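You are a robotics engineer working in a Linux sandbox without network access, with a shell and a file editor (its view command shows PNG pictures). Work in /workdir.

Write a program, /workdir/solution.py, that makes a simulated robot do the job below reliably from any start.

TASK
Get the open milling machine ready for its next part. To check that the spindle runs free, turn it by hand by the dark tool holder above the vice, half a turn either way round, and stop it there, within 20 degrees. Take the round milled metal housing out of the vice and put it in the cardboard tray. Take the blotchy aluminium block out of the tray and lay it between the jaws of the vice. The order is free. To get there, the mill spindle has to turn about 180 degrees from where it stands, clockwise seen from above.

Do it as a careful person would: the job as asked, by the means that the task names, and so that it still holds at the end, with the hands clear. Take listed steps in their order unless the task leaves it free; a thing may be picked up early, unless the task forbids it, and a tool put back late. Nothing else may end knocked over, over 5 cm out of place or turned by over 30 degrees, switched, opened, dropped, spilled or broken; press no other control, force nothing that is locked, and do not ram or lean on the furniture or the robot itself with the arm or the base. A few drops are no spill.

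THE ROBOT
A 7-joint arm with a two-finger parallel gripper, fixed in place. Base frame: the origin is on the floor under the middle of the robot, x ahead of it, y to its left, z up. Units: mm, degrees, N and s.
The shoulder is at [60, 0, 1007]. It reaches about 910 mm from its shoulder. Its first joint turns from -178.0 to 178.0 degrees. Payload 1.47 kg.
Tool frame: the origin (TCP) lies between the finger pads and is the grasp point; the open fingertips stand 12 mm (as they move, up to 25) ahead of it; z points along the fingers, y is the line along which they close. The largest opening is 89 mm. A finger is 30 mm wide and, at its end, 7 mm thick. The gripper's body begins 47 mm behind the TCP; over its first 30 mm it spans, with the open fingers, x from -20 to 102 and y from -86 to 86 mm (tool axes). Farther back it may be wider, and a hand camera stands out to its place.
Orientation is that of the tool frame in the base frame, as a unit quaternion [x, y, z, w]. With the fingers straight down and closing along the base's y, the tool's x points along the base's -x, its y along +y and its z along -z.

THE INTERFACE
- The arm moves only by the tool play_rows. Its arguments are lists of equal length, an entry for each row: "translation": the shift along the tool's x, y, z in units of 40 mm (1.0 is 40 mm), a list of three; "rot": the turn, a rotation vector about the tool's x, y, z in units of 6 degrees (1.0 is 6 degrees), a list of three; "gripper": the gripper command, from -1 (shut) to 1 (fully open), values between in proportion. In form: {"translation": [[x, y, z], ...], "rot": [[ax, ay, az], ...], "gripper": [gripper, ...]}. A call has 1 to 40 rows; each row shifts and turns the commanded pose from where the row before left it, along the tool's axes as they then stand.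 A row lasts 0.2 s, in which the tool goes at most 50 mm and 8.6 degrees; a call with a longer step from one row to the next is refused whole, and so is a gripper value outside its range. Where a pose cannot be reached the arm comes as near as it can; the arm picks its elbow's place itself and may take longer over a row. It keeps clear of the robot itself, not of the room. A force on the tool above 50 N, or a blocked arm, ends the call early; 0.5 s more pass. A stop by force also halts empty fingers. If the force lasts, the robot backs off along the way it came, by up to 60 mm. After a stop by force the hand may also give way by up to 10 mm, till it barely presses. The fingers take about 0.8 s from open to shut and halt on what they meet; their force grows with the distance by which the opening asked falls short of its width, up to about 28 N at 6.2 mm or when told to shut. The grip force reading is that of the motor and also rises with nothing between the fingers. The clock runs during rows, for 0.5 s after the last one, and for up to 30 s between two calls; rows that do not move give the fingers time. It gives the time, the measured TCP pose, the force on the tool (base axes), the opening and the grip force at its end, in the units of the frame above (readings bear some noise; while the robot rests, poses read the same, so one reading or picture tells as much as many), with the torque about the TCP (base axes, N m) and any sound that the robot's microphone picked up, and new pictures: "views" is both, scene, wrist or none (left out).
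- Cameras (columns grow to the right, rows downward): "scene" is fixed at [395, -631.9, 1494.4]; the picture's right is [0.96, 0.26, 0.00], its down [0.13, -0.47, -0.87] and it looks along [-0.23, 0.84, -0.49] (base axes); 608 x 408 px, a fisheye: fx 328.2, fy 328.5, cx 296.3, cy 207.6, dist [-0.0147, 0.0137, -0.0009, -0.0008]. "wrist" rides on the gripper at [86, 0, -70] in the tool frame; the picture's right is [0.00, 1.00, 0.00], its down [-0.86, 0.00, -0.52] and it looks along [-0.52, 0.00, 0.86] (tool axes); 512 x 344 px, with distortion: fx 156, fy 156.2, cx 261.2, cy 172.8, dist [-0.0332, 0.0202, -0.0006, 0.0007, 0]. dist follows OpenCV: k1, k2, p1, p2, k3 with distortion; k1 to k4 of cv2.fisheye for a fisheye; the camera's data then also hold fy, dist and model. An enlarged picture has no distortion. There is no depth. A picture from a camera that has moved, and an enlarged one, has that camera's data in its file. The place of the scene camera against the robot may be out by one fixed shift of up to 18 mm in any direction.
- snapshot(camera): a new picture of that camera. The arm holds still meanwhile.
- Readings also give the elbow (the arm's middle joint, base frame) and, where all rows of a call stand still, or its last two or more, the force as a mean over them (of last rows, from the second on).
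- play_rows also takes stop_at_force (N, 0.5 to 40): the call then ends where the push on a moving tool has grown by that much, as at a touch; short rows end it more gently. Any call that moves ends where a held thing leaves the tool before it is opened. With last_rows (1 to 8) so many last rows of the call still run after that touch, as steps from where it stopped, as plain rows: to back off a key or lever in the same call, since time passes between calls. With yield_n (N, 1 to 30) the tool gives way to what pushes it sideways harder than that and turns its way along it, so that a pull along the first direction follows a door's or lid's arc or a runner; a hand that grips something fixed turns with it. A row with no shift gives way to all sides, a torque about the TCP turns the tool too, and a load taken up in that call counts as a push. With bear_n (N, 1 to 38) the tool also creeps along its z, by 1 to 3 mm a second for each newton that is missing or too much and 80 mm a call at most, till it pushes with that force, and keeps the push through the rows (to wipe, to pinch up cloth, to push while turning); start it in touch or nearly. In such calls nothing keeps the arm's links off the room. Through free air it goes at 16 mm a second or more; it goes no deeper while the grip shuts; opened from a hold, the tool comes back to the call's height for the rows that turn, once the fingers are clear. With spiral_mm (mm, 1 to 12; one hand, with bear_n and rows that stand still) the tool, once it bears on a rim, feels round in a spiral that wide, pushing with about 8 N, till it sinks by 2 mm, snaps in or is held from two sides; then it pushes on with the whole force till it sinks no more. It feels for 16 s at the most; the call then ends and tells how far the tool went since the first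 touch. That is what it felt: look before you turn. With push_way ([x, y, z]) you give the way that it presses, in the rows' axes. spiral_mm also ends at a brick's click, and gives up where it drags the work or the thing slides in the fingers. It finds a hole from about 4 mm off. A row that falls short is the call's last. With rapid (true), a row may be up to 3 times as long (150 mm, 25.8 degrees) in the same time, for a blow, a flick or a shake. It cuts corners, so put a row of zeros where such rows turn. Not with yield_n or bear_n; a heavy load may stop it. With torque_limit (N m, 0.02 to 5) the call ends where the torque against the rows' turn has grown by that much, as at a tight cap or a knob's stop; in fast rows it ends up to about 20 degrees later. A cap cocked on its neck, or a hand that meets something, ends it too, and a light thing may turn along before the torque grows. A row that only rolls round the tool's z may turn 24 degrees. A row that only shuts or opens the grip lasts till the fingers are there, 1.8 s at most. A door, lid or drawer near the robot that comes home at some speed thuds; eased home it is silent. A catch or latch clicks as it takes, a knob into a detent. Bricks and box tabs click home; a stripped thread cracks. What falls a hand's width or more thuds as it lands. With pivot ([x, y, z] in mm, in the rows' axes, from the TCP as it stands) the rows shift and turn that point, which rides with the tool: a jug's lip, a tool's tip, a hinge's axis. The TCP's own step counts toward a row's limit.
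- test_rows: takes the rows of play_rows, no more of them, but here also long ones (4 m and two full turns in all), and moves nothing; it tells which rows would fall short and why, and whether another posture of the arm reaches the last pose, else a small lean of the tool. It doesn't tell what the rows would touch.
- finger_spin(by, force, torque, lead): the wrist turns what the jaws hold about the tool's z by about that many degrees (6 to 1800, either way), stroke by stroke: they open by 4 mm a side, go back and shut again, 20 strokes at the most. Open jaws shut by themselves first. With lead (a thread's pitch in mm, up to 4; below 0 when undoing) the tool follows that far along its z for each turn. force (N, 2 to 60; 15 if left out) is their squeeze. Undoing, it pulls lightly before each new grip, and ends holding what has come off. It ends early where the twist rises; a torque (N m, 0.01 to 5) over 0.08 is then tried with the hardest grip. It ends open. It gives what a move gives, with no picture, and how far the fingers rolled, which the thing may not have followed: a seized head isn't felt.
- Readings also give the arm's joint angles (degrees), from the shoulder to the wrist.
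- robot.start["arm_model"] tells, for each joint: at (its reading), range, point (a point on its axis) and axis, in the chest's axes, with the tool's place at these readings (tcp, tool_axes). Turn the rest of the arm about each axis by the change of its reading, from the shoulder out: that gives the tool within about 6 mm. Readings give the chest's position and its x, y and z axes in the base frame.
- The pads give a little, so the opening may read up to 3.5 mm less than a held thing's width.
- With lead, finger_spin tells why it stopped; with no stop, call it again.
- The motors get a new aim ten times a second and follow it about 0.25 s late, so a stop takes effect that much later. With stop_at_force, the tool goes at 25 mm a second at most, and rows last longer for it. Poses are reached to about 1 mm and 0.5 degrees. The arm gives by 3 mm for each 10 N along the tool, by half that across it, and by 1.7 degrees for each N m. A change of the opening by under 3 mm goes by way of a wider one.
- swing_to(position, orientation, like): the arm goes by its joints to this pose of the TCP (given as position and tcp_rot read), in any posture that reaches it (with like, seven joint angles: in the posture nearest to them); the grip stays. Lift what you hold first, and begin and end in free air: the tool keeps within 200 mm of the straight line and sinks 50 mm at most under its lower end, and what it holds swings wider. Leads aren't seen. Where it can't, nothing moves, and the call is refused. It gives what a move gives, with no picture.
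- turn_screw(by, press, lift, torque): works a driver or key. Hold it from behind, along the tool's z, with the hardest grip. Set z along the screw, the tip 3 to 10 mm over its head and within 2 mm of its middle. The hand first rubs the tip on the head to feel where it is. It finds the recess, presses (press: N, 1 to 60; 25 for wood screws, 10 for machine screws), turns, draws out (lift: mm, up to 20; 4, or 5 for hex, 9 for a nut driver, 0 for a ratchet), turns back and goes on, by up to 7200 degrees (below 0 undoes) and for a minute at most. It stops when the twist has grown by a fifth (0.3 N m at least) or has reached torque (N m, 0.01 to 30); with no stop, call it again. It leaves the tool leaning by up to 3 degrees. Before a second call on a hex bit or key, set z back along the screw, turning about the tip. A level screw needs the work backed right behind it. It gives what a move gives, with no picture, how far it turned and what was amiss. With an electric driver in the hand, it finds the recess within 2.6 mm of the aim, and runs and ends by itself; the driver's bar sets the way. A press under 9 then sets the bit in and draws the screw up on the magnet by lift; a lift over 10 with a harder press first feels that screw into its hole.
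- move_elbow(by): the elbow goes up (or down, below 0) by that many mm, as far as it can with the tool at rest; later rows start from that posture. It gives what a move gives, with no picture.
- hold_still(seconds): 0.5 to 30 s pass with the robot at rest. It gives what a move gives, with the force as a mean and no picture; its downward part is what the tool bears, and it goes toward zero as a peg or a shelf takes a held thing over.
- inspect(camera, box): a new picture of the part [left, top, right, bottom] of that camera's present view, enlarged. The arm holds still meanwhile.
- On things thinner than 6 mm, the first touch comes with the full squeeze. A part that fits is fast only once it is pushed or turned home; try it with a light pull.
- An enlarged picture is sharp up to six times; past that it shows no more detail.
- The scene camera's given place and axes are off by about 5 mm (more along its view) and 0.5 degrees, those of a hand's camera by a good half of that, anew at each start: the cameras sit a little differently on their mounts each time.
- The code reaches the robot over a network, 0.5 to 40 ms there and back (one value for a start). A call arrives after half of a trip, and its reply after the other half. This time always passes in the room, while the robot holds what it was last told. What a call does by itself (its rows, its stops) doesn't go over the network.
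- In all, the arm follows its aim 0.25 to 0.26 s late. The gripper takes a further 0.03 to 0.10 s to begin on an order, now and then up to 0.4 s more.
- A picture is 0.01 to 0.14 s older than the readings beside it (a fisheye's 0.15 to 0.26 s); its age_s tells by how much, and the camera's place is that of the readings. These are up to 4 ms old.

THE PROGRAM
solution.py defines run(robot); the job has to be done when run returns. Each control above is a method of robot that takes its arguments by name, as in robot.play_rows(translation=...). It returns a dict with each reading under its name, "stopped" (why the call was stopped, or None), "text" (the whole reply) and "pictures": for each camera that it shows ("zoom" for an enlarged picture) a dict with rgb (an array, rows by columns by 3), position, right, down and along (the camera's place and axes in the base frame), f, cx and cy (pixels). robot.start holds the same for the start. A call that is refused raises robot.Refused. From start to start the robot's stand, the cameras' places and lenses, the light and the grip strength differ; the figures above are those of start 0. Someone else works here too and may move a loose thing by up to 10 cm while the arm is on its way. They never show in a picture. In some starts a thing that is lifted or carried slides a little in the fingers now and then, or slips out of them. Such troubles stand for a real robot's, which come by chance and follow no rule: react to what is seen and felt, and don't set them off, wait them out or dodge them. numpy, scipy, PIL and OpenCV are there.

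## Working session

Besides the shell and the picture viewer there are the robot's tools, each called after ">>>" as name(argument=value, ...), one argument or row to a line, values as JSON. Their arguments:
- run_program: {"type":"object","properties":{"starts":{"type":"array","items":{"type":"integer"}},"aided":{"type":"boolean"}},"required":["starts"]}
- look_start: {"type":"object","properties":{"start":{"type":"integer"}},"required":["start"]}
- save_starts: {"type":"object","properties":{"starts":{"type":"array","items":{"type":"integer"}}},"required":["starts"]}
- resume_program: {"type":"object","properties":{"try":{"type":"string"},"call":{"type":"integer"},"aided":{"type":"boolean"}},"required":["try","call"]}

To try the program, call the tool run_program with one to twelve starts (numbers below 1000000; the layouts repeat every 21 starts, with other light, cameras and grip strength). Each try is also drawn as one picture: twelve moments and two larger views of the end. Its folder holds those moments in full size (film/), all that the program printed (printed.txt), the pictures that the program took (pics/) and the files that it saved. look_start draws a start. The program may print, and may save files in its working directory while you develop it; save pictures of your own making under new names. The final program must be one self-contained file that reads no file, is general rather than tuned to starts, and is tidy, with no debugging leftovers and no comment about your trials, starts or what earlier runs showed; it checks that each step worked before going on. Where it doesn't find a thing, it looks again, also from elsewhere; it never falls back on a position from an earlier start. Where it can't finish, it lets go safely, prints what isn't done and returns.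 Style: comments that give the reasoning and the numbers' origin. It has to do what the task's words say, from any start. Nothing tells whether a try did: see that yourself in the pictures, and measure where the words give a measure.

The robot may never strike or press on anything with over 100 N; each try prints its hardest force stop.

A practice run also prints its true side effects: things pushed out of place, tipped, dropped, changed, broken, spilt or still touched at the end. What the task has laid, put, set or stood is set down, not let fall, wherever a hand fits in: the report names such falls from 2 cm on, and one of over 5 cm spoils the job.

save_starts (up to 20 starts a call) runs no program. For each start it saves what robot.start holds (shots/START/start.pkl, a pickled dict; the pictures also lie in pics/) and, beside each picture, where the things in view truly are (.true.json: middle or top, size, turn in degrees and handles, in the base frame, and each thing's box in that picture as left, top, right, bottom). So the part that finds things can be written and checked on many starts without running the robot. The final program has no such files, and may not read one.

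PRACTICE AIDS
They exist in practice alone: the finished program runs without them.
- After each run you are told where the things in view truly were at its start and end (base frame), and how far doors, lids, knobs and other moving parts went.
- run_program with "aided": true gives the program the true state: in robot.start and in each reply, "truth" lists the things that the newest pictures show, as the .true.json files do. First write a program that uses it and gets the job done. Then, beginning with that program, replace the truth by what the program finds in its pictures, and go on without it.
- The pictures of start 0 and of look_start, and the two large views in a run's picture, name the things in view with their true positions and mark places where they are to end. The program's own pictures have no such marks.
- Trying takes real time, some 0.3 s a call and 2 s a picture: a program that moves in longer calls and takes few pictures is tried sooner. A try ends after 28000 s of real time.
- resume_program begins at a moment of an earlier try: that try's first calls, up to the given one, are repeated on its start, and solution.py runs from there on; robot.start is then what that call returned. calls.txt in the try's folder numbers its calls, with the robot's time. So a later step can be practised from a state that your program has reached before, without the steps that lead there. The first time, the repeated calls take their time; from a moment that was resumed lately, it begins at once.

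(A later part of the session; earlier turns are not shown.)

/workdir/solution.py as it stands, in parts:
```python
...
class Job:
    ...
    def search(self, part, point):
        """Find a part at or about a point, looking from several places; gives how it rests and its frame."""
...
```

```bash
cd /workdir && sed -n 900,1200p solution.py
```

```text
        if len(sightings) < 4 or misfit > 1.0:
            raise Trouble("the sightings of the vice do not agree")
        self.vice, arm.mount_error = vice, mount_error

    def find_bearings(self):
        self.survey()
        self.measure_vice()

    def get_ready(self):
        self.arm.swing(self.arm.bearing(self.vice.origin), READY)

    def look_at_tray(self):
        """Measure the tray from above, where the whole of it shows, and choose a free place in it."""
        arm = self.arm
        for aside in (0, 0, 0, 20, -20, 0):
            azimuth = self.tray.frame.azimuth if self.tray else arm.bearing(self.tray_glimpse)
            above = Frame.level(self.tray_glimpse, azimuth).at(-90, aside, 0)
            self.travel(Frame(above, pointing(azimuth, LEAN)).at_height(self.travel_height + 60))
            view = arm.snapshot()
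            tray = find_tray(view, self.vice.origin[2])
            if tray:
                self.tray, self.tray_glimpse = tray, tray.frame.origin
                # Only from over its middle line do both long walls show up to the rim.
                along, across, _ = tray.frame.local(above)
                if abs(along + 90) < 60 and abs(across) < 30 and abs(wrap(tray.frame.azimuth - azimuth)) < 12:
                    spot = free_spot(view, tray)
                    self.spot, self.things = self.spot if spot is None else spot, things_in(view, tray)
                    return
            elif patches := cardboard_patches(view, self.vice.origin[2]):
                self.tray_glimpse = patches[0].mean(0)
        raise Trouble("the tray could not be measured")

    # ---- the spindle

    def sight_spindle(self, near, half):
        return sight_cutter(self.arm.zoom(near - UP * 20, half), near)

    def holder_pose(self, azimuth, standoff):
        """The fingers point 20 degrees upward at the nut, so that the camera stays clear of the spindle's nose."""
        return Frame(self.nut - pointing(azimuth, 110)[:, 2] * standoff, pointing(azimuth, 110))

    def rising_poses(self, point):
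        """The way up to a point over the vice, in the arm's own plane so that the wrist does not flip."""
        bearing = self.arm.bearing(point)
        return [Frame(point - heading(bearing) * back - UP * down, pointing(bearing, lean))
                for back, down, lean in ((110, 110, 65), (80, 40, 95))]

    def find_holder(self):
        """Look for the cutter over the vice, then fix its axis from both ends of the stroke."""
        for height in (325, 265, 205):
            near = self.vice.at(0, 0, height)
            self.arm.move(*self.rising_poses(near))
            sightings = [self.sight_spindle(near, 70)]
            if sightings[0]:
                break
        else:
            raise Trouble("the cutter was not found")
        self.nut = nut_centre(sightings, near)
        self.arm.move(self.holder_pose(self.arm.bearing(near), 50))
        for direction in (STROKE_TO, STROKE_FROM):
            self.arm.move(self.holder_pose(self.vice.azimuth + direction, 50))
            sightings.append(self.sight_spindle(self.nut, 45))
            if not sightings[-1]:
                raise Trouble("the cutter was lost from view")
            self.nut = nut_centre(sightings, near)

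    def swing_round_nut(self, angle):
        """Turn the hand about the spindle's axis; gives how far it really went."""
        start, count = self.arm.pose, int(abs(angle) / 3.9) + 1
        self.arm.move(*(start.swung(self.nut, angle * (i + 1) / count) for i in range(count)))
        return wrap(azimuth_of(self.arm.pose.axes[:, 1]) - azimuth_of(start.axes[:, 1]))

    def work_holder(self):
        """Turn the nut stroke by stroke.  The hand's own turn is the measure, the flutes are the check."""
        arm, start = self.arm, self.holder_pose(self.vice.azimuth + STROKE_FROM, 14)
        if arm.move(start, touch=10):
            raise Trouble("the fingers touched something beside the tool holder")
        before, seen = self.sight_spindle(self.nut, 35), self.turned
        for _ in range(12):
            if HALF_TURN - self.turned < 4:
                return
            if abs(arm.grip(0) - 2 * NUT_RADIUS) > 4:
                raise Trouble("the fingers did not close on the tool holder")
            stroke = -self.swing_round_nut(-min(STROKE_FROM - STROKE_TO, HALF_TURN - self.turned))
            self.turned += stroke
            arm.grip(HOLDER_OPENING)
            self.swing_round_nut(stroke)
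            after = self.sight_spindle(self.nut, 35)
            seen += wrap(before.turn - after.turn, 360 / FLUTES) if before and after else stroke
            before = after
            if self.turned - seen > 22:     # the flutes are good to 15 degrees: the fingers have slid
                self.turned = seen
        raise Trouble("the spindle does not follow the hand")

    def turn_spindle(self):
        arm = self.arm
        arm.grip(HOLDER_OPENING)
        self.nut = None
        try:
            self.find_holder()
            self.work_holder()
        finally:
            arm.grip(HOLDER_OPENING)
            if self.nut is not None:
                arm.move(self.holder_pose(azimuth_of(arm.pose.axes[:, 2]), 50),
                         self.holder_pose(arm.bearing(self.nut), 50), *self.rising_poses(self.nut)[::-1])
            self.get_ready()

    # ---- getting about

    @property
    def travel_height(self):
        return self.vice.origin[2] + TRAVEL_HEIGHT

    def route(self, start, end):
        """Frames on the way from one to another, about 12 degrees round the shoulder apart."""
        arm = self.arm
        sweep = wrap(arm.bearing(end.origin) - arm.bearing(start.origin))
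        rotation, way = turn_between(start.axes, end.axes), []
        for t in np.linspace(0, 1, int(abs(sweep) / 12) + 2):
            # The chord runs too near the shoulder and the arc about it too near the machine's door.
            chord = (1 - t) * start.origin + t * end.origin
            curve = ((1 - t) * start.swung(arm.shoulder, t * sweep).origin
                     + t * end.swung(arm.shoulder, (t - 1) * sweep).origin)
            way.append(Frame(0.4 * chord + 0.6 * curve, start.axes @ turn(t * rotation)))
        return way

    def drawn_in(self, pose):
        """The nearest pose within the lane from vice to tray: no farther out or round, and facing outward."""
        arm, far_end = self.arm, self.vice.origin if self.tray_glimpse is None else self.tray_glimpse
        lane = [frame.origin for frame in self.route(self.vice, Frame(far_end, self.vice.axes))]
        bearing = arm.bearing(pose.origin)
        angles, radii = np.transpose(sorted((wrap(arm.bearing(p) - bearing), arm.distance(p)) for p in lane))
        bearing += np.clip(0, angles[0], angles[-1])
        place = arm.shoulder + heading(bearing) * min(arm.distance(pose.origin), np.interp(0, angles, radii))
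        azimuth = bearing + np.clip(wrap(pose.azimuth - bearing), -28, 28)
        return Frame(place, pointing(azimuth, LEAN)).at_height(self.travel_height)

    def mind_elbow(self):
        """A swing lifts the hand on its way: none is made with a part in it, or under the cutter."""
        if not self.arm.carrying and not self.over_vice(self.arm.pose.origin):
            self.arm.untwist()

    def travel(self, goal):
        """Go to a pose by way of the travel height."""
        arm = self.arm
        start, end = arm.pose.at_height(self.travel_height), goal.at_height(self.travel_height)
        if np.linalg.norm(start.origin - end.origin) > 60:
            self.mind_elbow()
            way = [*self.route(self.drawn_in(start), self.drawn_in(end)), end]
            if arm.carrying and self.over_vice(goal.origin):    # nothing stands high there: come in low
                way = [pose for pose in way if not self.over_vice(pose.origin)]
            arm.move(start, *way, goal)
        else:
            arm.move(arm.pose.at_height(max(arm.pose.origin[2], goal.origin[2])), goal)

    def lookout(self, bearing):
        """A pose well clear of everything, from which the camera looks down on a wide stretch."""
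        return self.arm.pose_at([bearing, *READY, 0.0])

    def obstacles(self, place, but):
        """What the hand at a place must keep off, as a frame and two opposite corners for each box."""
        gap, side = JAW_GAP / 2, JAW_WIDTH / 2
        boxes = [(self.vice, (-gap - FIXED_JAW_DEPTH, -side, 0), (-gap, side, JAW_HEIGHT)),
                 (self.vice, (gap, -side, 0), (gap + MOVING_JAW_DEPTH, side, JAW_HEIGHT)),
                 (self.vice, (-75, -side, -70), (150, side, 0)),        # its body and screw
                 (self.vice, (-40, -78, -70), (55, 78, -45)),           # its clamps
                 (self.vice, (-75, -600, -130), (150, 300, -80))]       # the table, less 15 mm left to the touch
        # The doorway's sides with the control panel and the door's handle, and 25 mm for the wrist's joints.
        boxes += [(self.vice, (-400, 225, -130), (400, 700, 800)),
                  (self.vice, (-300, -900, -130), (-165, -430, 800))]
        if self.nut is not None:
            spindle = Frame(self.nut, self.vice.axes)
            # The thin cutter could slip between the points on the hand: it is made as thick as its nut.
            boxes += [(spindle, (-20, -20, -58), (20, 20, 0)), (spindle, (-30, -30, -15), (30, 30, 150))]
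        if self.tray:
            x, y, z = self.tray.length / 2, TRAY_WIDTH / 2, TRAY_DEPTH
            walls = [((-x, y, -z), (x, y + 40, z)), ((-x, -y - 40, -z), (x, -y, z)),
                     ((x, -y, -z), (x + 40, y, z)), ((-x - 40, -y, -z), (-x, y, z))]
            # Thin walls are made thick too, on their far side.
            whole = [((-x - 12, -y - 5, -z), (x + 12, y + 5, z))]
            boxes += [(self.tray.frame, *box) for box in (walls if self.tray.holds(place) else whole)]
        for part in (HOUSING, BLOCK):
            if part.name != but and part.name in self.parts:
                boxes.append((self.parts[part.name], part.underside.min(0), part.edges[:, :3].max(0)))
        return boxes

    def clearance(self, pose, shape, but=None):
        """The least distance from points on the hand to an obstacle."""
        points = pose.at(shape)
        gaps = [np.maximum(0, np.maximum(low - frame.local(points), frame.local(points) - high))
                for frame, low, high in self.obstacles(pose.origin, but)]
        return np.linalg.norm(gaps, axis=-1).min()

    def has_room(self, pose, openings, but=None):
        """Whether the hand fits in at a pose, and on its way between there and the lane."""
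        shape = np.vstack([hand_shape(opening) for opening in openings])
        if not self.arm.reaches(pose) or self.clearance(pose, shape, but) <= 1.5:
            return False
        # Higher up, the wrist comes near the spindle, which the lightest rub would turn.
        above = pose.at_height(self.travel_height)
        lane = self.drawn_in(above)
        return all(self.clearance(above.towards(lane, share), shape, but) > 1.5 for share in np.linspace(0, 1, 6))

    # ---- finding a part

    def look_down_on(self, point):
        """Bring the camera over a point, or as near to that as the room and the arm's reach allow."""
        arm, bearing = self.arm, self.arm.bearing(point)
        for back in CAMERA_AHEAD + np.arange(0, 200, 20):
            place = arm.shoulder + heading(bearing) * max(arm.distance(point) - back, NEAREST)
            pose = Frame(place, pointing(bearing, LEAN)).at_height(self.travel_height)
            if arm.reaches(pose) and self.clearance(pose, hand_shape(FULL_OPENING)) > 15:
                self.travel(self.drawn_in(pose))
                if arm.move(pose, touch=8):         # beyond the route, the way is felt
                    arm.move(arm.pose.moved(-40 * heading(bearing)))
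                return True
        return False

    def examine(self, part, top, half, spread):
        """The best frame and its fit for a part whose top is near a point (half a width, a spread in height)."""
        view = self.arm.zoom(top, half + 43)
        found, fit = find_part(view, part, top, half, (top[2] - spread, top[2] + spread))
        return (found, fit) if found and self.may_be_ours(part, found) else (None, 0.0)

    def look_again(self, part, frame):
        """A part just seen, or None.  It may fit less well now, for chance seldom strikes twice in one place."""
        found, fit = self.examine(part, frame.origin, 15, 22)
        return found if fit > part.least_fit - 0.1 else None

    def over_vice(self, point):
        return np.linalg.norm((point - self.vice.origin)[:2]) < 150 and point[2] > self.vice.origin[2]

    def may_be_ours(self, part, frame):
        """More blocks are stacked by the tray, and the console shows a housing: these were there before."""
        if self.tray.holds(frame.origin) or self.over_vice(frame.origin):
            return True
        # Bright metal on a bright bench may show by one of its sides alone.
        sides_of_part = frame.at(part.underside + UP * part.height / 2)
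        return bool(self.changes) and novelty(self.changes, sides_of_part[None]).max() > LEAST_NOVELTY

    def surely_astray(self, place):
        """Whether something has beyond doubt come to rest at a place outside the vice and the tray."""
        return (bool(self.changes) and not self.tray.holds(place) and not self.over_vice(place + UP * 12)
                and novelty(self.changes, (place + UP * 12)[None, None]).max() > SURE_NOVELTY)

    def scan(self, part, place, heights):
        """A part's frame and fit at or about a place.  Unless it is plainly there, a wide view gives guesses."""
        top, heights = place + UP * part.height, np.add(heights, part.height)
        best, tested = self.examine(part, top, 35, 12), []
        if best[1] < SURE_FIT:
            view = self.arm.zoom(top, 135)
            for guess in outline_guesses(view, part, top, 100, heights):
                pixel = view.project(guess.origin)
                fresh = all(np.linalg.norm(pixel - other) > 10 for other in tested)
                if best[1] < SURE_FIT and len(tested) < 8 and fresh and self.may_be_ours(part, guess):
                    tested.append(pixel)
                    spread = 0.08 * (view.position - guess.origin)[2]      # a guess's size is good to 8 %
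                    best = max(best, self.examine(part, guess.origin, 12, spread), key=lambda found: found[1])
        return best if best[1] > part.least_fit else (None, 0.0)

    def confirm(self, part, first):
        """Look again from 70 mm away.  That rules out chance, and the lines of sight cross at the true height."""
        arm, eye, place = self.arm, self.arm.eye, self.arm.pose.origin
        arm.move(arm.pose.moved(heading(arm.bearing(place)) * (-70 if arm.distance(place) > NEAREST + 70 else 70)))
        second = self.look_again(part, first)
        if not second:
            return None
        ways = np.column_stack([first.origin - eye, arm.eye - second.origin])
        shares = np.linalg.lstsq(ways, arm.eye - eye, rcond=None)[0]
        if np.linalg.norm(eye + ways @ shares - arm.eye) > 3 or np.abs(shares - 1).max() > 0.15:
            return None
        return Frame(eye + ways[:, 0] * shares[0], first.axes)

    def view_from(self, pose):
        """A picture that can be taken again just so, with the fingers too in the same place."""
        self.arm.opening = FULL_OPENING
        self.travel(pose)
        self.arm.move(pose)         # takes out the error of the long way
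        return self.arm.snapshot()

    def note_surroundings(self):
        """Take pictures from the vice round to the tray, against which a lost part will show."""
        if self.tray_glimpse is None:
            raise Trouble("the tray was not found")
        arm = self.arm
        # Only the first keeps back, for the spindle; from over the route itself nothing on it is hidden.
        # Beyond 520 mm the upper arm would have to tip forward.
        poses = [self.lookout(arm.bearing(self.vice.origin))]
        for bearing in np.linspace(arm.bearing(self.vice.origin), arm.bearing(self.tray_glimpse), 4)[1:]:
            farthest = Frame.level(arm.shoulder + heading(bearing) * 520, bearing)
            poses.append(self.drawn_in(farthest).at_height(poses[0].origin[2]))
        self.lookouts = [(pose, self.view_from(pose)) for pose in poses]

    def changed_places(self, point):
        """Take the pictures of the surroundings again; gives the places about a point that now look different."""
        self.changes = []
        for pose, before in self.lookouts:
            view = self.view_from(pose)
            self.changes.append((view, change_between(before, view)))
        plans = [Plan(Frame.level([*point[:2], self.vice.origin[2] + height], 0), 450, 5.0)
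```

```bash
cd /workdir && sed -n 1200,1483p solution.py
```

```text
        plans = [Plan(Frame.level([*point[:2], self.vice.origin[2] + height], 0), 450, 5.0)
                 for height in range(-120, 41, 20)]
        scores = np.array([novelty(self.changes, plan.points) for plan in plans])
        return [plans[scores[:, row, column].argmax()].place(column, row) - UP * 12
                for column, row, _ in peaks(scores.max(0), LEAST_NOVELTY, 15, 7)]

    def tip_over(self, place, rest):
        """Feel for a part on its edge at a place and lay it down at another; gives where to look next."""
        arm, outward = self.arm, self.tray.frame.azimuth if self.tray.holds(place) else self.vice.azimuth
        for aside in (0, 90, -90, 55, -55):
            # The fingertips close 28 mm up: a lying part is 19 mm high at most, a standing one 50 at least.
            pose = Frame(place + UP * 57, pointing(outward + aside, LEAN))
            if abs(wrap(pose.azimuth - arm.bearing(place))) > 115 or not self.has_room(pose, [FULL_OPENING]):
                continue
            self.travel(pose.at_height(self.travel_height))
            width = FULL_OPENING if arm.move(pose, touch=4) else arm.grip(0)
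            if 10 < width < 35:             # held by its faces
                self.lean_over(rest, outward)
                place = rest
            arm.grip(FULL_OPENING)
            arm.move(arm.pose.at_height(self.travel_height), speed=100.0)
            if width < 35:                  # else it was met by its rim: try from another side
                break
        return place

    def lean_over(self, rest, outward):
        """Put a part that is held on edge down at 40 degrees: from 25 on, its weight topples it."""
        arm = self.arm
        # A fingertip inside the cup holds it aslant, so what fails to one side is next tried to the other.
        self.side = -self.side
        # The part's foot comes 30 mm to one side of the TCP and must be on the vice's bed; the
        # hand leans to the other and must keep off the tray's wall.
        place = rest + self.side * heading(outward + 90) * (15 if self.tray.holds(rest) else -10)
        tilted = Frame(place + UP * 75, turn(self.side * 40 * heading(outward)) @ pointing(outward, LEAN))
        with suppress(Trouble):             # the look that follows tells what came of it
            # With the foot on the ground the TCP is 49 mm up; on a jaw, it is tried farther out and in.
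            for ahead in (0, -8, 8, -16, 16, 0):
                above = tilted.moved(ahead * heading(outward))
                arm.move(arm.pose.at_height(above.origin[2]), above, speed=100.0)
                arm.move(above.moved(-UP * 35), touch=3)
                if arm.pose.origin[2] < rest[2] + 53:
                    break
            arm.move(arm.pose.moved(UP * 5))        # room for the lower finger to open

    def hiding_places(self, point):
        """Where a part last seen at a point may lie: places, each with a range of heights for its support."""
        bed, floor = self.vice.origin[2], self.tray.frame.origin[2]
        in_vice, in_tray = (bed - 12, bed + 30), (floor - 12, floor + 30)
        if self.tray.holds(point):
            self.look_at_tray()
            yield self.tray.frame.at(self.tray.frame.local(point)[0], 0, 0), in_tray
        elif self.over_vice(point):
            yield self.vice.origin, in_vice
        for _ in range(2):          # the second round finds what the first has upset
            # A lost part may roll far, and come to rest anywhere from the door's sill to the jaws' tops.
            for place in self.changed_places(point):
                yield place, (bed - 145, bed + 25)
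            # One that is back where it began shows no change.
            self.look_at_tray()
            for place in self.things:
                yield place, in_tray
            yield self.vice.origin, in_vice
            # One that has come to stand on its edge is only recognised once it lies flat again.
            stands = [(place, self.spot, in_tray) for place in self.things]
            stands += [(self.vice.at(*offset, 0), self.vice.origin, in_vice)
                       for offset in ((0, 0), (0, 25), (0, -25), (20, 0), (-20, 0))]
            for place, rest, heights in sorted(stands, key=lambda stand: np.linalg.norm(stand[1] - point)):
                yield self.tip_over(place, rest), heights

    def search(self, part, point):
        """Find a part at or about a point, looking from several places; gives how it rests and its frame."""
        self.parts.pop(part.name, None)
        for place, heights in self.hiding_places(point):
            if not self.look_down_on(place):
                continue
            stances = [part]
            if self.surely_astray(place):
                stances += [stance for stance in ON_EDGE if stance.name == part.name]
            found, _, stance = max(((*self.scan(stance, place, heights), stance) for stance in stances),
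                                   key=lambda result: result[1])
            found = found and self.confirm(stance, found)
            if found:
                self.parts[part.name] = found
                return stance, found
        raise Trouble(f"the {part.name} was not found")

    # ---- taking a part

    def leans_at(self, point):
        """The hand's leans, the best first.  More lean reaches farther and keeps under the spindle's head."""
        if self.vice.local(point)[0] > -200:
            return LEAN, 45
        # Among things that have not been measured, an upright hand is the least in the way.
        return (LEAN, 10, 45) if self.tray.holds(point) else (10, LEAN, 45)

    def grasps(self, part, frame):
        """Ways of taking a part, each with a cost; the best has the fingertips 3 mm over its grip height."""
        bearing, support = self.arm.bearing(frame.origin), frame.at(part.underside)[:, 2].min()
        for azimuth in frame.azimuth + np.array(part.grip_turns):
            if abs(wrap(azimuth - bearing)) > 115:
                continue
            approach = Frame.level(frame.origin, azimuth).at_height(support + part.grip_height)
            along, across, _ = approach.local(frame.at(part.edges[:, :3])).T
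            across = across[np.abs(along) < 22]                 # what comes between the fingers
            width, middle = np.ptp(across), (across.min() + across.max()) / 2
            if width < NARROWEST_HOLD:
                continue
            askew = abs(np.degrees(np.arcsin(frame.axes[:, 2] @ approach.axes[:, 1])))
            cost = abs(wrap(azimuth - bearing)) + 5 * abs(width - part.grip_width) + 8 * max(askew - 5, 0)
            for rank, lean in enumerate(self.leans_at(frame.origin)):
                axes = pointing(azimuth, lean)
                failures = sum(np.linalg.norm(pose.origin - frame.origin) < 40
                               and np.linalg.norm(turn_between(pose.axes, axes)) < 19 for pose in self.blocked)
                # The fingers' lowest corners go beside the part's middle: there they hold it deepest,
                # and it has no lever to swing on.
                for lift, ahead, margin in product((0, 3, 7), (0, 6, -6, 12), (9.0, 4.5)):
                    place = approach.at(ahead, middle, 3 + lift) - axes @ [-15, 0, finger_reach(width)]
                    yield (cost + 40 * rank + 200 * failures + 10 * lift + 6 * abs(ahead) + 8 * (9 - margin),
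                           Grasp(Frame(place, axes), width, min(width + 2 * margin, FULL_OPENING)))

    def plan_grasp(self, part, frame):
        """The cheapest grasp for which the hand has room, open and shut; sets the fingers for it."""
        for _, grasp in sorted(self.grasps(part, frame), key=lambda item: item[0]):
            if self.has_room(grasp.pose, [grasp.opening, grasp.width], but=part.name):
                self.arm.opening = grasp.opening
                return grasp
        raise Trouble(f"the fingers have no room round the {part.name}")

    def pick(self, part, frame):
        arm, grasp = self.arm, self.plan_grasp(part, frame)
        self.blocked.append(grasp.pose)             # until it has proved good
        for pose in (grasp.pose.at_height(self.travel_height), grasp.pose.moved(UP * 40)):
            self.mind_elbow()
            if arm.move(pose, touch=8):
                raise Trouble(f"the hand touched something on its way to the {part.name}")
        # A last look from close by: it is sharper, and shows if the part has been moved meanwhile.
        self.blocked.pop()
        seen = self.look_again(part, frame)
        if not seen:
            raise Trouble(f"the {part.name} is no longer where it was seen")
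        way = seen.origin - arm.eye
        frame = Frame(arm.eye + way * (frame.origin - arm.eye)[2] / way[2], seen.axes)
        grasp = self.plan_grasp(part, frame)
        self.blocked.append(grasp.pose)
        # On a flat part the deepest grip is the safest: feel for the support.
        if not arm.move(grasp.pose.moved(UP * 30), grasp.pose.moved(UP * 2), touch=8) and not part.grip_height:
            arm.move(grasp.pose.moved(-UP * 14), speed=8.0, touch=3)
        if arm.pose.origin[2] > grasp.pose.origin[2] + 10:
            raise Trouble(f"the hand touched something on its way to the {part.name}")
        # Rise by 1.5 mm, and by as much as the fingertips come down in closing.
        closing = (finger_reach(grasp.width) - finger_reach(grasp.opening)) * grasp.pose.axes[2, 2]
        arm.move(arm.pose.moved(UP * (1.5 - closing)))
        if not part.grip_width - 15 < arm.grip(0) < grasp.width + 4:
            raise Trouble(f"the fingers did not close on the {part.name}")
        self.blocked.pop()
        self.taken_at, self.in_hand, arm.carrying = arm.pose, grasp.pose.relative(frame), True
        del self.parts[part.name]
        arm.move(arm.pose.moved(UP * 25), speed=70.0)

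    # ---- setting a part down

    def resting_pose(self, part, place, azimuth):
        """The tool's pose at which the part rests on a place, as level as the hand can lean."""
        upward = pointing(azimuth, LEAN) @ self.in_hand.axes[:, 2]
        axes = pointing(azimuth, LEAN + np.clip(np.degrees(np.arcsin(upward @ heading(azimuth))), -5, 15))
        underside = self.in_hand.at(part.underside) @ axes.T
        middle = axes @ self.in_hand.at(0, 0, -part.height)
        return Frame(place - [*middle[:2], underside[:, 2].min()], axes)

    def lower(self, pose, clear):
        """Bring the part to a clear height over a pose, then gently down; gives how much higher it stopped."""
        arm = self.arm
        self.travel(pose.moved(UP * clear))
        if not arm.move(pose.moved(UP * 12), touch=4):
            self.set_down = True            # from here, it is in its place even if it slips
            if not arm.move(pose.moved(-UP * 20), speed=12.0, touch=4):
                raise Trouble("nothing was felt under the part")
        return arm.pose.origin[2] - pose.origin[2]

    def release(self):
        self.arm.grip(min(self.arm.width + 16, FULL_OPENING))
        self.arm.move(self.arm.pose.moved(UP * 30), speed=100.0)

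    def lower_into_tray(self, part):
        # The way down is felt from over the rim, in case the tray has been moved.  The floor's
        # height is seen to within 8 mm; a touch much higher is on the rim or on the block.
        for _ in range(3):
            if self.lower(self.resting_pose(part, self.spot, self.tray.frame.azimuth), TRAY_DEPTH + 18) < 17:
                return
            self.look_at_tray()
        raise Trouble(f"the {part.name} met something above the tray's floor")

    def lower_into_vice(self, part):
        skew = wrap(azimuth_of(pointing(0, LEAN) @ self.in_hand.axes[:, 0]), 90)
        pose = self.resting_pose(part, self.vice.origin, self.vice.azimuth - skew)
        if self.lower(pose, JAW_HEIGHT + 22) > JAW_HEIGHT + 12:      # on a jaw, it is taken up again
            raise Trouble(f"the {part.name} met something above the jaws")

    def lies_in_tray(self, part, frame):
        return (self.tray is not None and self.tray.holds(frame.origin)
                and self.tray.frame.local(frame.origin)[2] < part.height + 14)

    def lies_in_vice(self, part, frame):
        along, across, _ = self.vice.local(frame.at(part.edges[:, :3])).T
        return (np.abs(along).max() < JAW_GAP / 2 + 2 and np.abs(across).max() < JAW_WIDTH / 2 + 2
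                and abs(self.vice.local(frame.origin)[2] - part.height) < 0.5 * JAW_HEIGHT)

    def let_go(self):
        """Empty the hand and lift it clear; a part is set down where it was taken up."""
        arm = self.arm
        if arm.carrying:
            with suppress(Slipped):
                self.lower(self.taken_at, self.travel_height - self.taken_at.origin[2])
        if arm.pose.origin[2] < self.travel_height - 5:
            if arm.opening == 0:
                self.release()
            arm.move(arm.pose.at_height(self.travel_height), speed=100.0)
        arm.grip(FULL_OPENING)

    def transfer(self, part, point, lower_into, in_place):
        """Find a part, move it, and look that it lies right; after a mishap, start from where it then is."""
        arm, self.set_down = self.arm, False
        for tries_left in reversed(range(12)):
            stance, frame = self.search(part, point)
            # A part that fell into its place is taken up and set down properly, while tries are left.
            if in_place(part, frame) and (self.set_down or tries_left < 6):
                return
            point, self.set_down = frame.origin, False
            try:
                self.pick(stance, frame)
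                # A part on its edge goes to the empty vice first, where there is room to tip it over.
                (lower_into if stance is part else self.lower_into_vice)(stance)
                self.release()
                point, self.set_down = arm.pose.origin, True
            except Trouble as trouble:
                print(f"Trying again: {trouble}")
                if isinstance(trouble, Slipped):
                    point = arm.pose.origin
            self.let_go()
            if not self.set_down:
                self.withdraw()
        raise Trouble(f"the {part.name} could not be moved")

    def unload(self):
        self.note_surroundings()
        attempt(self.look_at_tray, 2)
        if self.spot is None:
            raise Trouble("there is no free place in the tray")
        self.transfer(HOUSING, self.vice.at(0, 0, HOUSING.height), self.lower_into_tray, self.lies_in_tray)

    def load(self):
        housing = self.parts.get(HOUSING.name)
        if self.taken_at is None or housing and self.over_vice(housing.origin):
            raise Trouble("the vice has not been emptied")
        self.transfer(BLOCK, self.tray.frame.origin, self.lower_into_vice, self.lies_in_vice)

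    def withdraw(self):
        """Get clear of everything with an empty, open hand, and bring back an elbow that has wandered."""
        self.let_go()
        self.travel(self.lookout(self.arm.bearing(self.vice.origin)))
        self.get_ready()


def run(robot):
    job = Job(robot)
    to_do = ["finding the vice", "turning the spindle", "putting the housing in the tray",
             "laying the block in the vice", "drawing the hand back"]
    bearings, spindle, housing, block, hand = to_do

    def carry_out(name, step):
        try:
            step()
        except (Trouble, robot.Refused) as trouble:
            print(f"Gave up {name}: {trouble}")
            return False
        to_do.remove(name)
        return True

    if carry_out(bearings, lambda: attempt(job.find_bearings, 3)):
        carry_out(spindle, lambda: attempt(job.turn_spindle, 3))
        carry_out(housing, job.unload)
        carry_out(block, job.load)
        carry_out(hand, job.withdraw)
    print("Not done: " + "; ".join(to_do) if to_do else "The machine is ready.")
```

```bash
cd /workdir && cp solution.py /tmp/before.py && cat build.sh mkfinal.sh && ls src && python - <<'E'
import glob,re
for f in sorted(glob.glob('src/[a-z]_*.py')):
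    t=open(f).read()
    print(f, repr(t[:12]), repr(t[-12:]), len(re.findall(r'\n\n\n\n',t)))
E
```

```text
#!/bin/bash
cd /workdir; cat src/[a-y]_*.py > core.py
#!/bin/bash
cd /workdir; ./build.sh; grep -v '# DEV$' core.py > solution.py
a_head.py
b_vice.py
c_parts.py
d_other.py
e_arm.py
f_job.py
g_run.py
src/a_head.py '"""Get the m' ' in found]\n\n' 0
src/b_vice.py '\n# ---------' '6] ** 2)))\n\n' 0
src/c_parts.py '\n\n# --------' 'shares[-2])\n' 0
src/d_other.py '\n\n# --------' 'IP_HEIGHT])\n' 0
src/e_arm.py '\n\n# --------' 'ount_error)\n' 0
src/f_job.py '\n\n# --------' 'get_ready()\n' 0
src/g_run.py '\n\ndef run(ro' 'is ready.")\n' 0
```

```bash
cd /workdir && python - <<'E'
p='src/b_vice.py'
t=open(p).read().rstrip('\n')+'\n'
open(p,'w').write(t)
E
./mkfinal.sh && python - <<'E'
import ast,re
a=open('/tmp/before.py').read(); b=open('/workdir/solution.py').read()
print('same AST:', ast.dump(ast.parse(a))==ast.dump(ast.parse(b)), 'triple blanks:', len(re.findall(r'\n\n\n\n',b)), 'max line', max(map(len,b.splitlines())))
print([l for l in b.splitlines() if re.search(r'open\(|truth|pickle|\.npy|DEV|start \d|trial', l)])
E
mkdir -p src_bak7 && cp src/* src_bak7/ && md5sum solution.py
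```

```text
same AST: True triple blanks: 0 max line 115
[]
ab4665c50199a3808efc409477ce751a  solution.py
```

>>> run_program(
  starts=[1022,1066,61,34,1093,376,397,181,182,183,184,185],
)

```text
start 1022: the program ran to its end; ended at 190 s after 133 calls; force stops 0; side effects: none; picture: runs/078_start1022/film.png
truly, at the start (base frame, mm): mill spindle middle [467.0, 325.0, 1273.0], turned to 0.0 degrees (shut 0.0, open 360.0); milled metal housing middle [462.0, 320.0, 944.0], turned -135.0 degrees; cardboard tray middle [253.0, -526.0, 886.0], turned -136.0 degrees; tarnished aluminium block middle [233.0, -505.0, 873.0], turned -135.0 degrees; machine vice top [467.0, 325.0, 930.0], turned -135.0 degrees; screen console middle [327.0, -201.0, 902.0], turned -135.0 degrees; console run button middle [311.0, -325.0, 940.0], slid to -0.0 (shut 0.0, open 2.0); braided console lead middle [178.0, -187.0, 845.0]
truly, at the end (base frame, mm): mill spindle middle [467.0, 325.0, 1272.0], turned to 180.4 degrees (shut 0.0, open 360.0); milled metal housing middle [311.0, -585.0, 871.0], turned 145.0 degrees; cardboard tray middle [254.0, -526.0, 886.0], turned -136.0 degrees; tarnished aluminium block middle [466.0, 325.0, 940.0], turned -45.0 degrees; machine vice top [467.0, 325.0, 930.0], turned -135.0 degrees; vice jaw middle [505.0, 364.0, 935.0], slid to 0.0 (shut 0.0, open 19.0); vice valve middle [-21.0, 403.0, 1070.0], turned to 0.0 degrees (shut 0.0, open 90.0)
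truly, parts that move: mill spindle turns from 0 (shut) to 360 (open) degrees: 0 at the start, 0 to 180.4 on the way, 180.4 at the end; console run button slides from 0 (shut) to 2 (open) mm: -0 at the start, -0 to -0 on the way, -0 at the end; vice jaw slides from 0 (shut) to 19 (open) mm: 0 at the start, 0 to 0 on the way, 0 at the end; spindle head slides from 0 (shut) to 250 (open) mm: 0 at the start, 0 to 0.9 on the way, 0.9 at the end; vice valve turns from 0 (shut) to 90 (open) degrees: 0 at the start, 0 to 0 on the way, 0 at the end
The machine is ready.

start 1066: the program ran to its end; ended at 190 s after 133 calls; force stops 0; side effects: none; picture: runs/078_start1066/film.png
truly, at the start (base frame, mm): mill spindle middle [467.0, 325.0, 1273.0], turned to 0.0 degrees (shut 0.0, open 360.0); milled metal housing middle [462.0, 320.0, 944.0], turned -135.0 degrees; cardboard tray middle [253.0, -526.0, 886.0], turned -136.0 degrees; tarnished aluminium block middle [233.0, -505.0, 873.0], turned -135.0 degrees; machine vice top [467.0, 325.0, 930.0], turned -135.0 degrees; screen console middle [327.0, -201.0, 902.0], turned -135.0 degrees; console run button middle [311.0, -325.0, 940.0], slid to -0.0 (shut 0.0, open 2.0); braided console lead middle [178.0, -187.0, 845.0]
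truly, at the end (base frame, mm): mill spindle middle [467.0, 325.0, 1272.0], turned to 178.9 degrees (shut 0.0, open 360.0); milled metal housing middle [310.0, -585.0, 871.0], turned 146.0 degrees; cardboard tray middle [254.0, -526.0, 886.0], turned -136.0 degrees; tarnished aluminium block middle [467.0, 326.0, 940.0], turned -45.0 degrees; machine vice top [467.0, 325.0, 930.0], turned -135.0 degrees; vice jaw middle [505.0, 364.0, 935.0], slid to 0.0 (shut 0.0, open 19.0)
truly, parts that move: mill spindle turns from 0 (shut) to 360 (open) degrees: 0 at the start, 0 to 179 on the way, 178.9 at the end; console run button slides from 0 (shut) to 2 (open) mm: -0 at the start, -0 to -0 on the way, -0 at the end; vice jaw slides from 0 (shut) to 19 (open) mm: 0 at the start, 0 to 0 on the way, 0 at the end; vice valve turns from 0 (shut) to 90 (open) degrees: 0 at the start, 0 to 0 on the way, 0 at the end; spindle head slides from 0 (shut) to 250 (open) mm: 0 at the start, 0 to 0.9 on the way, 0.9 at the end
The machine is ready.

start 61: the program ran to its end; ended at 471 s after 393 calls; force stops 0; side effects: none; picture: runs/078_start61/film.png
truly, at the start (base frame, mm): milled metal housing middle [250.0, 603.0, 944.0], turned -90.0 degrees; cardboard tray middle [701.0, -143.0, 886.0], turned -91.0 degrees; tarnished aluminium block middle [671.0, -142.0, 873.0], turned -90.0 degrees; machine vice top [250.0, 610.0, 930.0], turned -90.0 degrees; braided console lead middle [408.0, 44.0, 845.0]; console run button middle [600.0, 40.0, 940.0], slid to -0.0 (shut 0.0, open 2.0); screen console middle [524.0, 139.0, 902.0], turned -90.0 degrees
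truly, at the end (base frame, mm): milled metal housing middle [782.0, -145.0, 871.0], turned -171.0 degrees; cardboard tray middle [701.0, -143.0, 886.0], turned -91.0 degrees; tarnished aluminium block middle [250.0, 609.0, 940.0], turned 90.0 degrees; machine vice top [250.0, 610.0, 930.0], turned -90.0 degrees; vice valve middle [-150.0, 320.0, 1070.0], turned to 0.0 degrees (shut 0.0, open 90.0); vice jaw middle [250.0, 665.0, 935.0], slid to 0.0 (shut 0.0, open 19.0); coolant reservoir lid middle [-150.0, 287.0, 826.0], turned to -0.0 degrees (shut 0.0, open 92.0)
truly, parts that move: console run button slides from 0 (shut) to 2 (open) mm: -0 at the start, -0 to -0 on the way, -0 at the end; mill spindle turns from 0 (shut) to 360 (open) degrees: 0 at the start, -0.1 to 178.8 on the way, 178.8 at the end; vice valve turns from 0 (shut) to 90 (open) degrees: 0 at the start, 0 to 0 on the way, 0 at the end; vice jaw slides from 0 (shut) to 19 (open) mm: 0 at the start, 0 to 0 on the way, 0 at the end; coolant reservoir lid turns from 0 (shut) to 92 (open) degrees: -0 at the start, -0 to -0 on the way, -0 at the end; spindle head slides from 0 (shut) to 250 (open) mm: 0 at the start, 0 to 0.9 on the way, 0.9 at the end
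Trying again: the part slipped out of the fingers
Trying again: the part slipped out of the fingers
The machine is ready.

start 34: the program ran to its end; ended at 194 s after 133 calls; force stops 0; side effects: none; picture: runs/078_start34/film.png
truly, at the start (base frame, mm): mill spindle middle [467.0, 325.0, 1273.0], turned to 0.0 degrees (shut 0.0, open 360.0); milled metal housing middle [462.0, 320.0, 944.0], turned -135.0 degrees; cardboard tray middle [253.0, -526.0, 886.0], turned -136.0 degrees; tarnished aluminium block middle [233.0, -505.0, 873.0], turned -135.0 degrees; machine vice top [467.0, 325.0, 930.0], turned -135.0 degrees; screen console middle [327.0, -201.0, 902.0], turned -135.0 degrees; console run button middle [311.0, -325.0, 940.0], slid to -0.0 (shut 0.0, open 2.0); braided console lead middle [178.0, -187.0, 845.0]
truly, at the end (base frame, mm): mill spindle middle [467.0, 325.0, 1272.0], turned to 179.8 degrees (shut 0.0, open 360.0); milled metal housing middle [311.0, -584.0, 871.0], turned 144.0 degrees; cardboard tray middle [254.0, -526.0, 886.0], turned -136.0 degrees; tarnished aluminium block middle [467.0, 328.0, 940.0], turned -45.0 degrees; machine vice top [467.0, 325.0, 930.0], turned -135.0 degrees; vice jaw middle [505.0, 364.0, 935.0], slid to 0.0 (shut 0.0, open 19.0); cycle start button middle [-18.0, 407.0, 1290.0], slid to -0.0 (shut 0.0, open 4.0)
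truly, parts that move: mill spindle turns from 0 (shut) to 360 (open) degrees: 0 at the start, 0 to 179.8 on the way, 179.8 at the end; console run button slides from 0 (shut) to 2 (open) mm: -0 at the start, -0 to -0 on the way, -0 at the end; vice jaw slides from 0 (shut) to 19 (open) mm: 0 at the start, 0 to 0 on the way, 0 at the end; spindle head slides from 0 (shut) to 250 (open) mm: 0 at the start, 0 to 0.9 on the way, 0.9 at the end; cycle start button slides from 0 (shut) to 4 (open) mm: -0 at the start, -0 to -0 on the way, -0 at the end
The machine is ready.

start 1093: the program ran to its end; ended at 196 s after 134 calls; force stops 0; side effects: none; picture: runs/078_start1093/film.png
truly, at the start (base frame, mm): mill spindle middle [502.0, 290.0, 1273.0], turned to 0.0 degrees (shut 0.0, open 360.0); milled metal housing middle [497.0, 285.0, 944.0], turned -135.0 degrees; cardboard tray middle [289.0, -561.0, 886.0], turned -136.0 degrees; tarnished aluminium block middle [268.0, -540.0, 873.0], turned -135.0 degrees; machine vice top [502.0, 290.0, 930.0], turned -135.0 degrees; screen console middle [362.0, -237.0, 902.0], turned -135.0 degrees; console run button middle [346.0, -361.0, 940.0], slid to -0.0 (shut 0.0, open 2.0); braided console lead middle [213.0, -222.0, 845.0]
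truly, at the end (base frame, mm): mill spindle middle [502.0, 290.0, 1272.0], turned to 179.0 degrees (shut 0.0, open 360.0); milled metal housing middle [346.0, -617.0, 871.0], turned 144.0 degrees; cardboard tray middle [289.0, -561.0, 886.0], turned -136.0 degrees; tarnished aluminium block middle [505.0, 295.0, 940.0], turned -45.0 degrees; machine vice top [502.0, 290.0, 930.0], turned -135.0 degrees; vice jaw middle [541.0, 329.0, 935.0], slid to 0.0 (shut 0.0, open 19.0); vice valve middle [14.0, 368.0, 1070.0], turned to 0.0 degrees (shut 0.0, open 90.0)
truly, parts that move: mill spindle turns from 0 (shut) to 360 (open) degrees: 0 at the start, 0 to 179.1 on the way, 179 at the end; console run button slides from 0 (shut) to 2 (open) mm: -0 at the start, -0 to -0 on the way, -0 at the end; vice jaw slides from 0 (shut) to 19 (open) mm: 0 at the start, 0 to 0 on the way, 0 at the end; spindle head slides from 0 (shut) to 250 (open) mm: 0 at the start, 0 to 0.9 on the way, 0.9 at the end; vice valve turns from 0 (shut) to 90 (open) degrees: 0 at the start, 0 to 0 on the way, 0 at the end
The machine is ready.

start 376: the program ran to its end; ended at 199 s after 145 calls; force stops 0; side effects: none; picture: runs/078_start376/film.png
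truly, at the start (base frame, mm): mill spindle middle [250.0, 610.0, 1273.0], turned to 0.0 degrees (shut 0.0, open 360.0); milled metal housing middle [250.0, 603.0, 944.0], turned -90.0 degrees; cardboard tray middle [701.0, -143.0, 886.0], turned -91.0 degrees; tarnished aluminium block middle [671.0, -142.0, 873.0], turned -90.0 degrees; machine vice top [250.0, 610.0, 930.0], turned -90.0 degrees; braided console lead middle [408.0, 44.0, 845.0]; console run button middle [600.0, 40.0, 940.0], slid to -0.0 (shut 0.0, open 2.0); screen console middle [524.0, 139.0, 902.0], turned -90.0 degrees
truly, at the end (base frame, mm): mill spindle middle [250.0, 610.0, 1272.0], turned to 179.3 degrees (shut 0.0, open 360.0); milled metal housing middle [785.0, -145.0, 871.0], turned -161.0 degrees; cardboard tray middle [701.0, -143.0, 886.0], turned -91.0 degrees; tarnished aluminium block middle [248.0, 611.0, 940.0], turned 0.0 degrees; machine vice top [250.0, 610.0, 930.0], turned -90.0 degrees; vice valve middle [-150.0, 320.0, 1070.0], turned to 0.0 degrees (shut 0.0, open 90.0); vice jaw middle [250.0, 665.0, 935.0], slid to 0.0 (shut 0.0, open 19.0); program dial middle [-260.0, 319.0, 1165.0], turned to 0.0 degrees (shut 0.0, open 90.0); coolant reservoir lid middle [-150.0, 287.0, 826.0], turned to -0.0 degrees (shut 0.0, open 92.0)
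truly, parts that move: mill spindle turns from 0 (shut) to 360 (open) degrees: 0 at the start, 0 to 179.3 on the way, 179.3 at the end; console run button slides from 0 (shut) to 2 (open) mm: -0 at the start, -0 to -0 on the way, -0 at the end; vice valve turns from 0 (shut) to 90 (open) degrees: 0 at the start, 0 to 0 on the way, 0 at the end; vice jaw slides from 0 (shut) to 19 (open) mm: 0 at the start, 0 to 0 on the way, 0 at the end; work light switch turns from 0 (shut) to 90 (open) degrees: 0 at the start, 0 to 0 on the way, 0 at the end; coolant reservoir lid turns from 0 (shut) to 92 (open) degrees: -0 at the start, -0 to -0 on the way, -0 at the end; spindle head slides from 0 (shut) to 250 (open) mm: 0 at the start, 0 to 0.9 on the way, 0.9 at the end; program dial turns from 0 (shut) to 90 (open) degrees: 0 at the start, 0 to 0 on the way, 0 at the end
The machine is ready.

start 397: the program ran to its end; ended at 235 s after 179 calls; force stops 0; side effects: none; picture: runs/078_start397/film.png
truly, at the start (base frame, mm): mill spindle middle [250.0, 610.0, 1273.0], turned to 0.0 degrees (shut 0.0, open 360.0); milled metal housing middle [250.0, 603.0, 944.0], turned -90.0 degrees; cardboard tray middle [701.0, -143.0, 886.0], turned -91.0 degrees; tarnished aluminium block middle [671.0, -142.0, 873.0], turned -90.0 degrees; machine vice top [250.0, 610.0, 930.0], turned -90.0 degrees; console run button middle [600.0, 40.0, 940.0], slid to -0.0 (shut 0.0, open 2.0); screen console middle [524.0, 139.0, 902.0], turned -90.0 degrees; braided console lead middle [408.0, 44.0, 845.0]
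truly, at the end (base frame, mm): mill spindle middle [250.0, 610.0, 1272.0], turned to 178.4 degrees (shut 0.0, open 360.0); milled metal housing middle [784.0, -145.0, 871.0], turned -167.0 degrees; cardboard tray middle [701.0, -143.0, 886.0], turned -91.0 degrees; tarnished aluminium block middle [249.0, 611.0, 940.0], turned 0.0 degrees; machine vice top [250.0, 610.0, 930.0], turned -90.0 degrees; vice valve middle [-150.0, 320.0, 1070.0], turned to 0.0 degrees (shut 0.0, open 90.0); vice jaw middle [250.0, 665.0, 935.0], slid to 0.0 (shut 0.0, open 19.0); coolant reservoir lid middle [-150.0, 287.0, 826.0], turned to -0.0 degrees (shut 0.0, open 92.0)
truly, parts that move: mill spindle turns from 0 (shut) to 360 (open) degrees: 0 at the start, 0 to 178.4 on the way, 178.4 at the end; console run button slides from 0 (shut) to 2 (open) mm: -0 at the start, -0 to -0 on the way, -0 at the end; vice jaw slides from 0 (shut) to 19 (open) mm: 0 at the start, 0 to 0 on the way, 0 at the end; coolant reservoir lid turns from 0 (shut) to 92 (open) degrees: -0 at the start, -0 to -0 on the way, -0 at the end; spindle head slides from 0 (shut) to 250 (open) mm: 0 at the start, 0 to 0.9 on the way, 0.9 at the end; vice valve turns from 0 (shut) to 90 (open) degrees: 0 at the start, 0 to 0 on the way, 0 at the end
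Trying again: the part slipped out of the fingers
The machine is ready.

start 181: the program ran to its end; ended at 190 s after 133 calls; force stops 0; side effects: none; picture: runs/078_start181/film.png
truly, at the start (base frame, mm): mill spindle middle [467.0, 325.0, 1273.0], turned to 0.0 degrees (shut 0.0, open 360.0); milled metal housing middle [462.0, 320.0, 944.0], turned -135.0 degrees; cardboard tray middle [254.0, -526.0, 886.0], turned -136.0 degrees; tarnished aluminium block middle [233.0, -505.0, 873.0], turned -135.0 degrees; machine vice top [467.0, 325.0, 930.0], turned -135.0 degrees
truly, at the end (base frame, mm): mill spindle middle [467.0, 325.0, 1272.0], turned to 180.0 degrees (shut 0.0, open 360.0); milled metal housing middle [312.0, -587.0, 871.0], turned 144.0 degrees; cardboard tray middle [254.0, -526.0, 886.0], turned -136.0 degrees; tarnished aluminium block middle [469.0, 325.0, 940.0], turned -45.0 degrees; machine vice top [467.0, 325.0, 930.0], turned -135.0 degrees; vice jaw middle [505.0, 364.0, 935.0], slid to 0.0 (shut 0.0, open 19.0)
truly, parts that move: mill spindle turns from 0 (shut) to 360 (open) degrees: 0 at the start, 0 to 180 on the way, 180 at the end; console run button slides from 0 (shut) to 2 (open) mm: -0 at the start, -0 to -0 on the way, -0 at the end; vice jaw slides from 0 (shut) to 19 (open) mm: 0 at the start, 0 to 0 on the way, 0 at the end; spindle head slides from 0 (shut) to 250 (open) mm: 0 at the start, 0 to 0.9 on the way, 0.9 at the end
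The machine is ready.

start 182: the program ran to its end; ended at 224 s after 152 calls; force stops 0; side effects: none; picture: runs/078_start182/film.png
truly, at the start (base frame, mm): mill spindle middle [467.0, 325.0, 1273.0], turned to 0.0 degrees (shut 0.0, open 360.0); milled metal housing middle [462.0, 320.0, 944.0], turned -135.0 degrees; cardboard tray middle [254.0, -526.0, 886.0], turned -136.0 degrees; tarnished aluminium block middle [233.0, -505.0, 873.0], turned -135.0 degrees; machine vice top [467.0, 325.0, 930.0], turned -135.0 degrees
truly, at the end (base frame, mm): mill spindle middle [467.0, 325.0, 1272.0], turned to 178.5 degrees (shut 0.0, open 360.0); milled metal housing middle [313.0, -585.0, 871.0], turned 124.0 degrees; cardboard tray middle [254.0, -526.0, 886.0], turned -136.0 degrees; tarnished aluminium block middle [465.0, 325.0, 940.0], turned -45.0 degrees; machine vice top [467.0, 325.0, 930.0], turned -135.0 degrees; vice jaw middle [505.0, 364.0, 935.0], slid to 0.0 (shut 0.0, open 19.0)
truly, parts that move: mill spindle turns from 0 (shut) to 360 (open) degrees: 0 at the start, 0 to 178.5 on the way, 178.5 at the end; console run button slides from 0 (shut) to 2 (open) mm: -0 at the start, -0 to -0 on the way, -0 at the end; vice jaw slides from 0 (shut) to 19 (open) mm: 0 at the start, 0 to 0 on the way, 0 at the end; spindle head slides from 0 (shut) to 250 (open) mm: 0 at the start, 0 to 0.9 on the way, 0.9 at the end
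Trying again: the part slipped out of the fingers
The machine is ready.

start 183: the program ran to its end; ended at 245 s after 166 calls; force stops 0; side effects: none; picture: runs/078_start183/film.png
truly, at the start (base frame, mm): mill spindle middle [467.0, 325.0, 1273.0], turned to 0.0 degrees (shut 0.0, open 360.0); milled metal housing middle [462.0, 320.0, 944.0], turned -135.0 degrees; cardboard tray middle [253.0, -526.0, 886.0], turned -136.0 degrees; tarnished aluminium block middle [233.0, -505.0, 873.0], turned -135.0 degrees; machine vice top [467.0, 325.0, 930.0], turned -135.0 degrees; screen console middle [327.0, -201.0, 902.0], turned -135.0 degrees; console run button middle [311.0, -325.0, 940.0], slid to -0.0 (shut 0.0, open 2.0); braided console lead middle [178.0, -187.0, 845.0]
truly, at the end (base frame, mm): mill spindle middle [467.0, 325.0, 1272.0], turned to 179.5 degrees (shut 0.0, open 360.0); milled metal housing middle [309.0, -585.0, 871.0], turned 144.0 degrees; cardboard tray middle [254.0, -526.0, 886.0], turned -136.0 degrees; tarnished aluminium block middle [468.0, 327.0, 940.0], turned 45.0 degrees; machine vice top [467.0, 325.0, 930.0], turned -135.0 degrees; vice jaw middle [505.0, 364.0, 935.0], slid to 0.0 (shut 0.0, open 19.0); vice valve middle [-21.0, 403.0, 1070.0], turned to 0.0 degrees (shut 0.0, open 90.0)
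truly, parts that move: mill spindle turns from 0 (shut) to 360 (open) degrees: 0 at the start, 0 to 179.5 on the way, 179.5 at the end; console run button slides from 0 (shut) to 2 (open) mm: -0 at the start, -0 to -0 on the way, -0 at the end; vice jaw slides from 0 (shut) to 19 (open) mm: 0 at the start, 0 to 0 on the way, 0 at the end; spindle head slides from 0 (shut) to 250 (open) mm: 0 at the start, 0 to 0.9 on the way, 0.9 at the end; vice valve turns from 0 (shut) to 90 (open) degrees: 0 at the start, 0 to 0 on the way, 0 at the end
Trying again: the part slipped out of the fingers
The machine is ready.

start 184: the program ran to its end; ended at 191 s after 133 calls; force stops 0; side effects: none; picture: runs/078_start184/film.png
truly, at the start (base frame, mm): mill spindle middle [467.0, 325.0, 1273.0], turned to 0.0 degrees (shut 0.0, open 360.0); milled metal housing middle [462.0, 320.0, 944.0], turned -135.0 degrees; cardboard tray middle [253.0, -526.0, 886.0], turned -136.0 degrees; tarnished aluminium block middle [233.0, -505.0, 873.0], turned -135.0 degrees; machine vice top [467.0, 325.0, 930.0], turned -135.0 degrees; screen console middle [327.0, -201.0, 902.0], turned -135.0 degrees; console run button middle [311.0, -325.0, 940.0], slid to -0.0 (shut 0.0, open 2.0); braided console lead middle [178.0, -187.0, 845.0]
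truly, at the end (base frame, mm): mill spindle middle [467.0, 325.0, 1272.0], turned to 178.0 degrees (shut 0.0, open 360.0); milled metal housing middle [312.0, -586.0, 871.0], turned 144.0 degrees; cardboard tray middle [254.0, -526.0, 886.0], turned -136.0 degrees; tarnished aluminium block middle [469.0, 326.0, 940.0], turned -45.0 degrees; machine vice top [467.0, 325.0, 930.0], turned -135.0 degrees; vice jaw middle [505.0, 364.0, 935.0], slid to 0.0 (shut 0.0, open 19.0); vice valve middle [-21.0, 403.0, 1070.0], turned to 0.0 degrees (shut 0.0, open 90.0); cycle start button middle [-18.0, 407.0, 1290.0], slid to -0.0 (shut 0.0, open 4.0)
truly, parts that move: mill spindle turns from 0 (shut) to 360 (open) degrees: 0 at the start, 0 to 178.2 on the way, 178 at the end; console run button slides from 0 (shut) to 2 (open) mm: -0 at the start, -0 to -0 on the way, -0 at the end; vice jaw slides from 0 (shut) to 19 (open) mm: 0 at the start, 0 to 0 on the way, 0 at the end; spindle head slides from 0 (shut) to 250 (open) mm: 0 at the start, 0 to 0.9 on the way, 0.9 at the end; vice valve turns from 0 (shut) to 90 (open) degrees: 0 at the start, 0 to 0 on the way, 0 at the end; cycle start button slides from 0 (shut) to 4 (open) mm: -0 at the start, -0 to -0 on the way, -0 at the end
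The machine is ready.

start 185: the program ran to its end; ended at 190 s after 133 calls; force stops 0; side effects: none; picture: runs/078_start185/film.png
truly, at the start (base frame, mm): mill spindle middle [467.0, 325.0, 1273.0], turned to 0.0 degrees (shut 0.0, open 360.0); milled metal housing middle [462.0, 320.0, 944.0], turned -135.0 degrees; cardboard tray middle [253.0, -526.0, 886.0], turned -136.0 degrees; tarnished aluminium block middle [233.0, -505.0, 873.0], turned -135.0 degrees; machine vice top [467.0, 325.0, 930.0], turned -135.0 degrees; screen console middle [327.0, -201.0, 902.0], turned -135.0 degrees; console run button middle [311.0, -325.0, 940.0], slid to -0.0 (shut 0.0, open 2.0); braided console lead middle [178.0, -187.0, 845.0]
truly, at the end (base frame, mm): mill spindle middle [467.0, 325.0, 1272.0], turned to 180.3 degrees (shut 0.0, open 360.0); milled metal housing middle [313.0, -585.0, 871.0], turned 145.0 degrees; cardboard tray middle [254.0, -526.0, 886.0], turned -136.0 degrees; tarnished aluminium block middle [468.0, 326.0, 940.0], turned -45.0 degrees; machine vice top [467.0, 325.0, 930.0], turned -135.0 degrees; vice jaw middle [505.0, 364.0, 935.0], slid to 0.0 (shut 0.0, open 19.0); cycle start button middle [-18.0, 407.0, 1290.0], slid to -0.0 (shut 0.0, open 4.0)
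truly, parts that move: mill spindle turns from 0 (shut) to 360 (open) degrees: 0 at the start, 0 to 180.3 on the way, 180.3 at the end; console run button slides from 0 (shut) to 2 (open) mm: -0 at the start, -0 to -0 on the way, -0 at the end; vice jaw slides from 0 (shut) to 19 (open) mm: 0 at the start, 0 to 0 on the way, 0 at the end; vice valve turns from 0 (shut) to 90 (open) degrees: 0 at the start, 0 to 0 on the way, 0 at the end; spindle head slides from 0 (shut) to 250 (open) mm: 0 at the start, 0 to 0.9 on the way, 0.9 at the end; cycle start button slides from 0 (shut) to 4 (open) mm: -0 at the start, -0 to -0 on the way, -0 at the end
The machine is ready.
```

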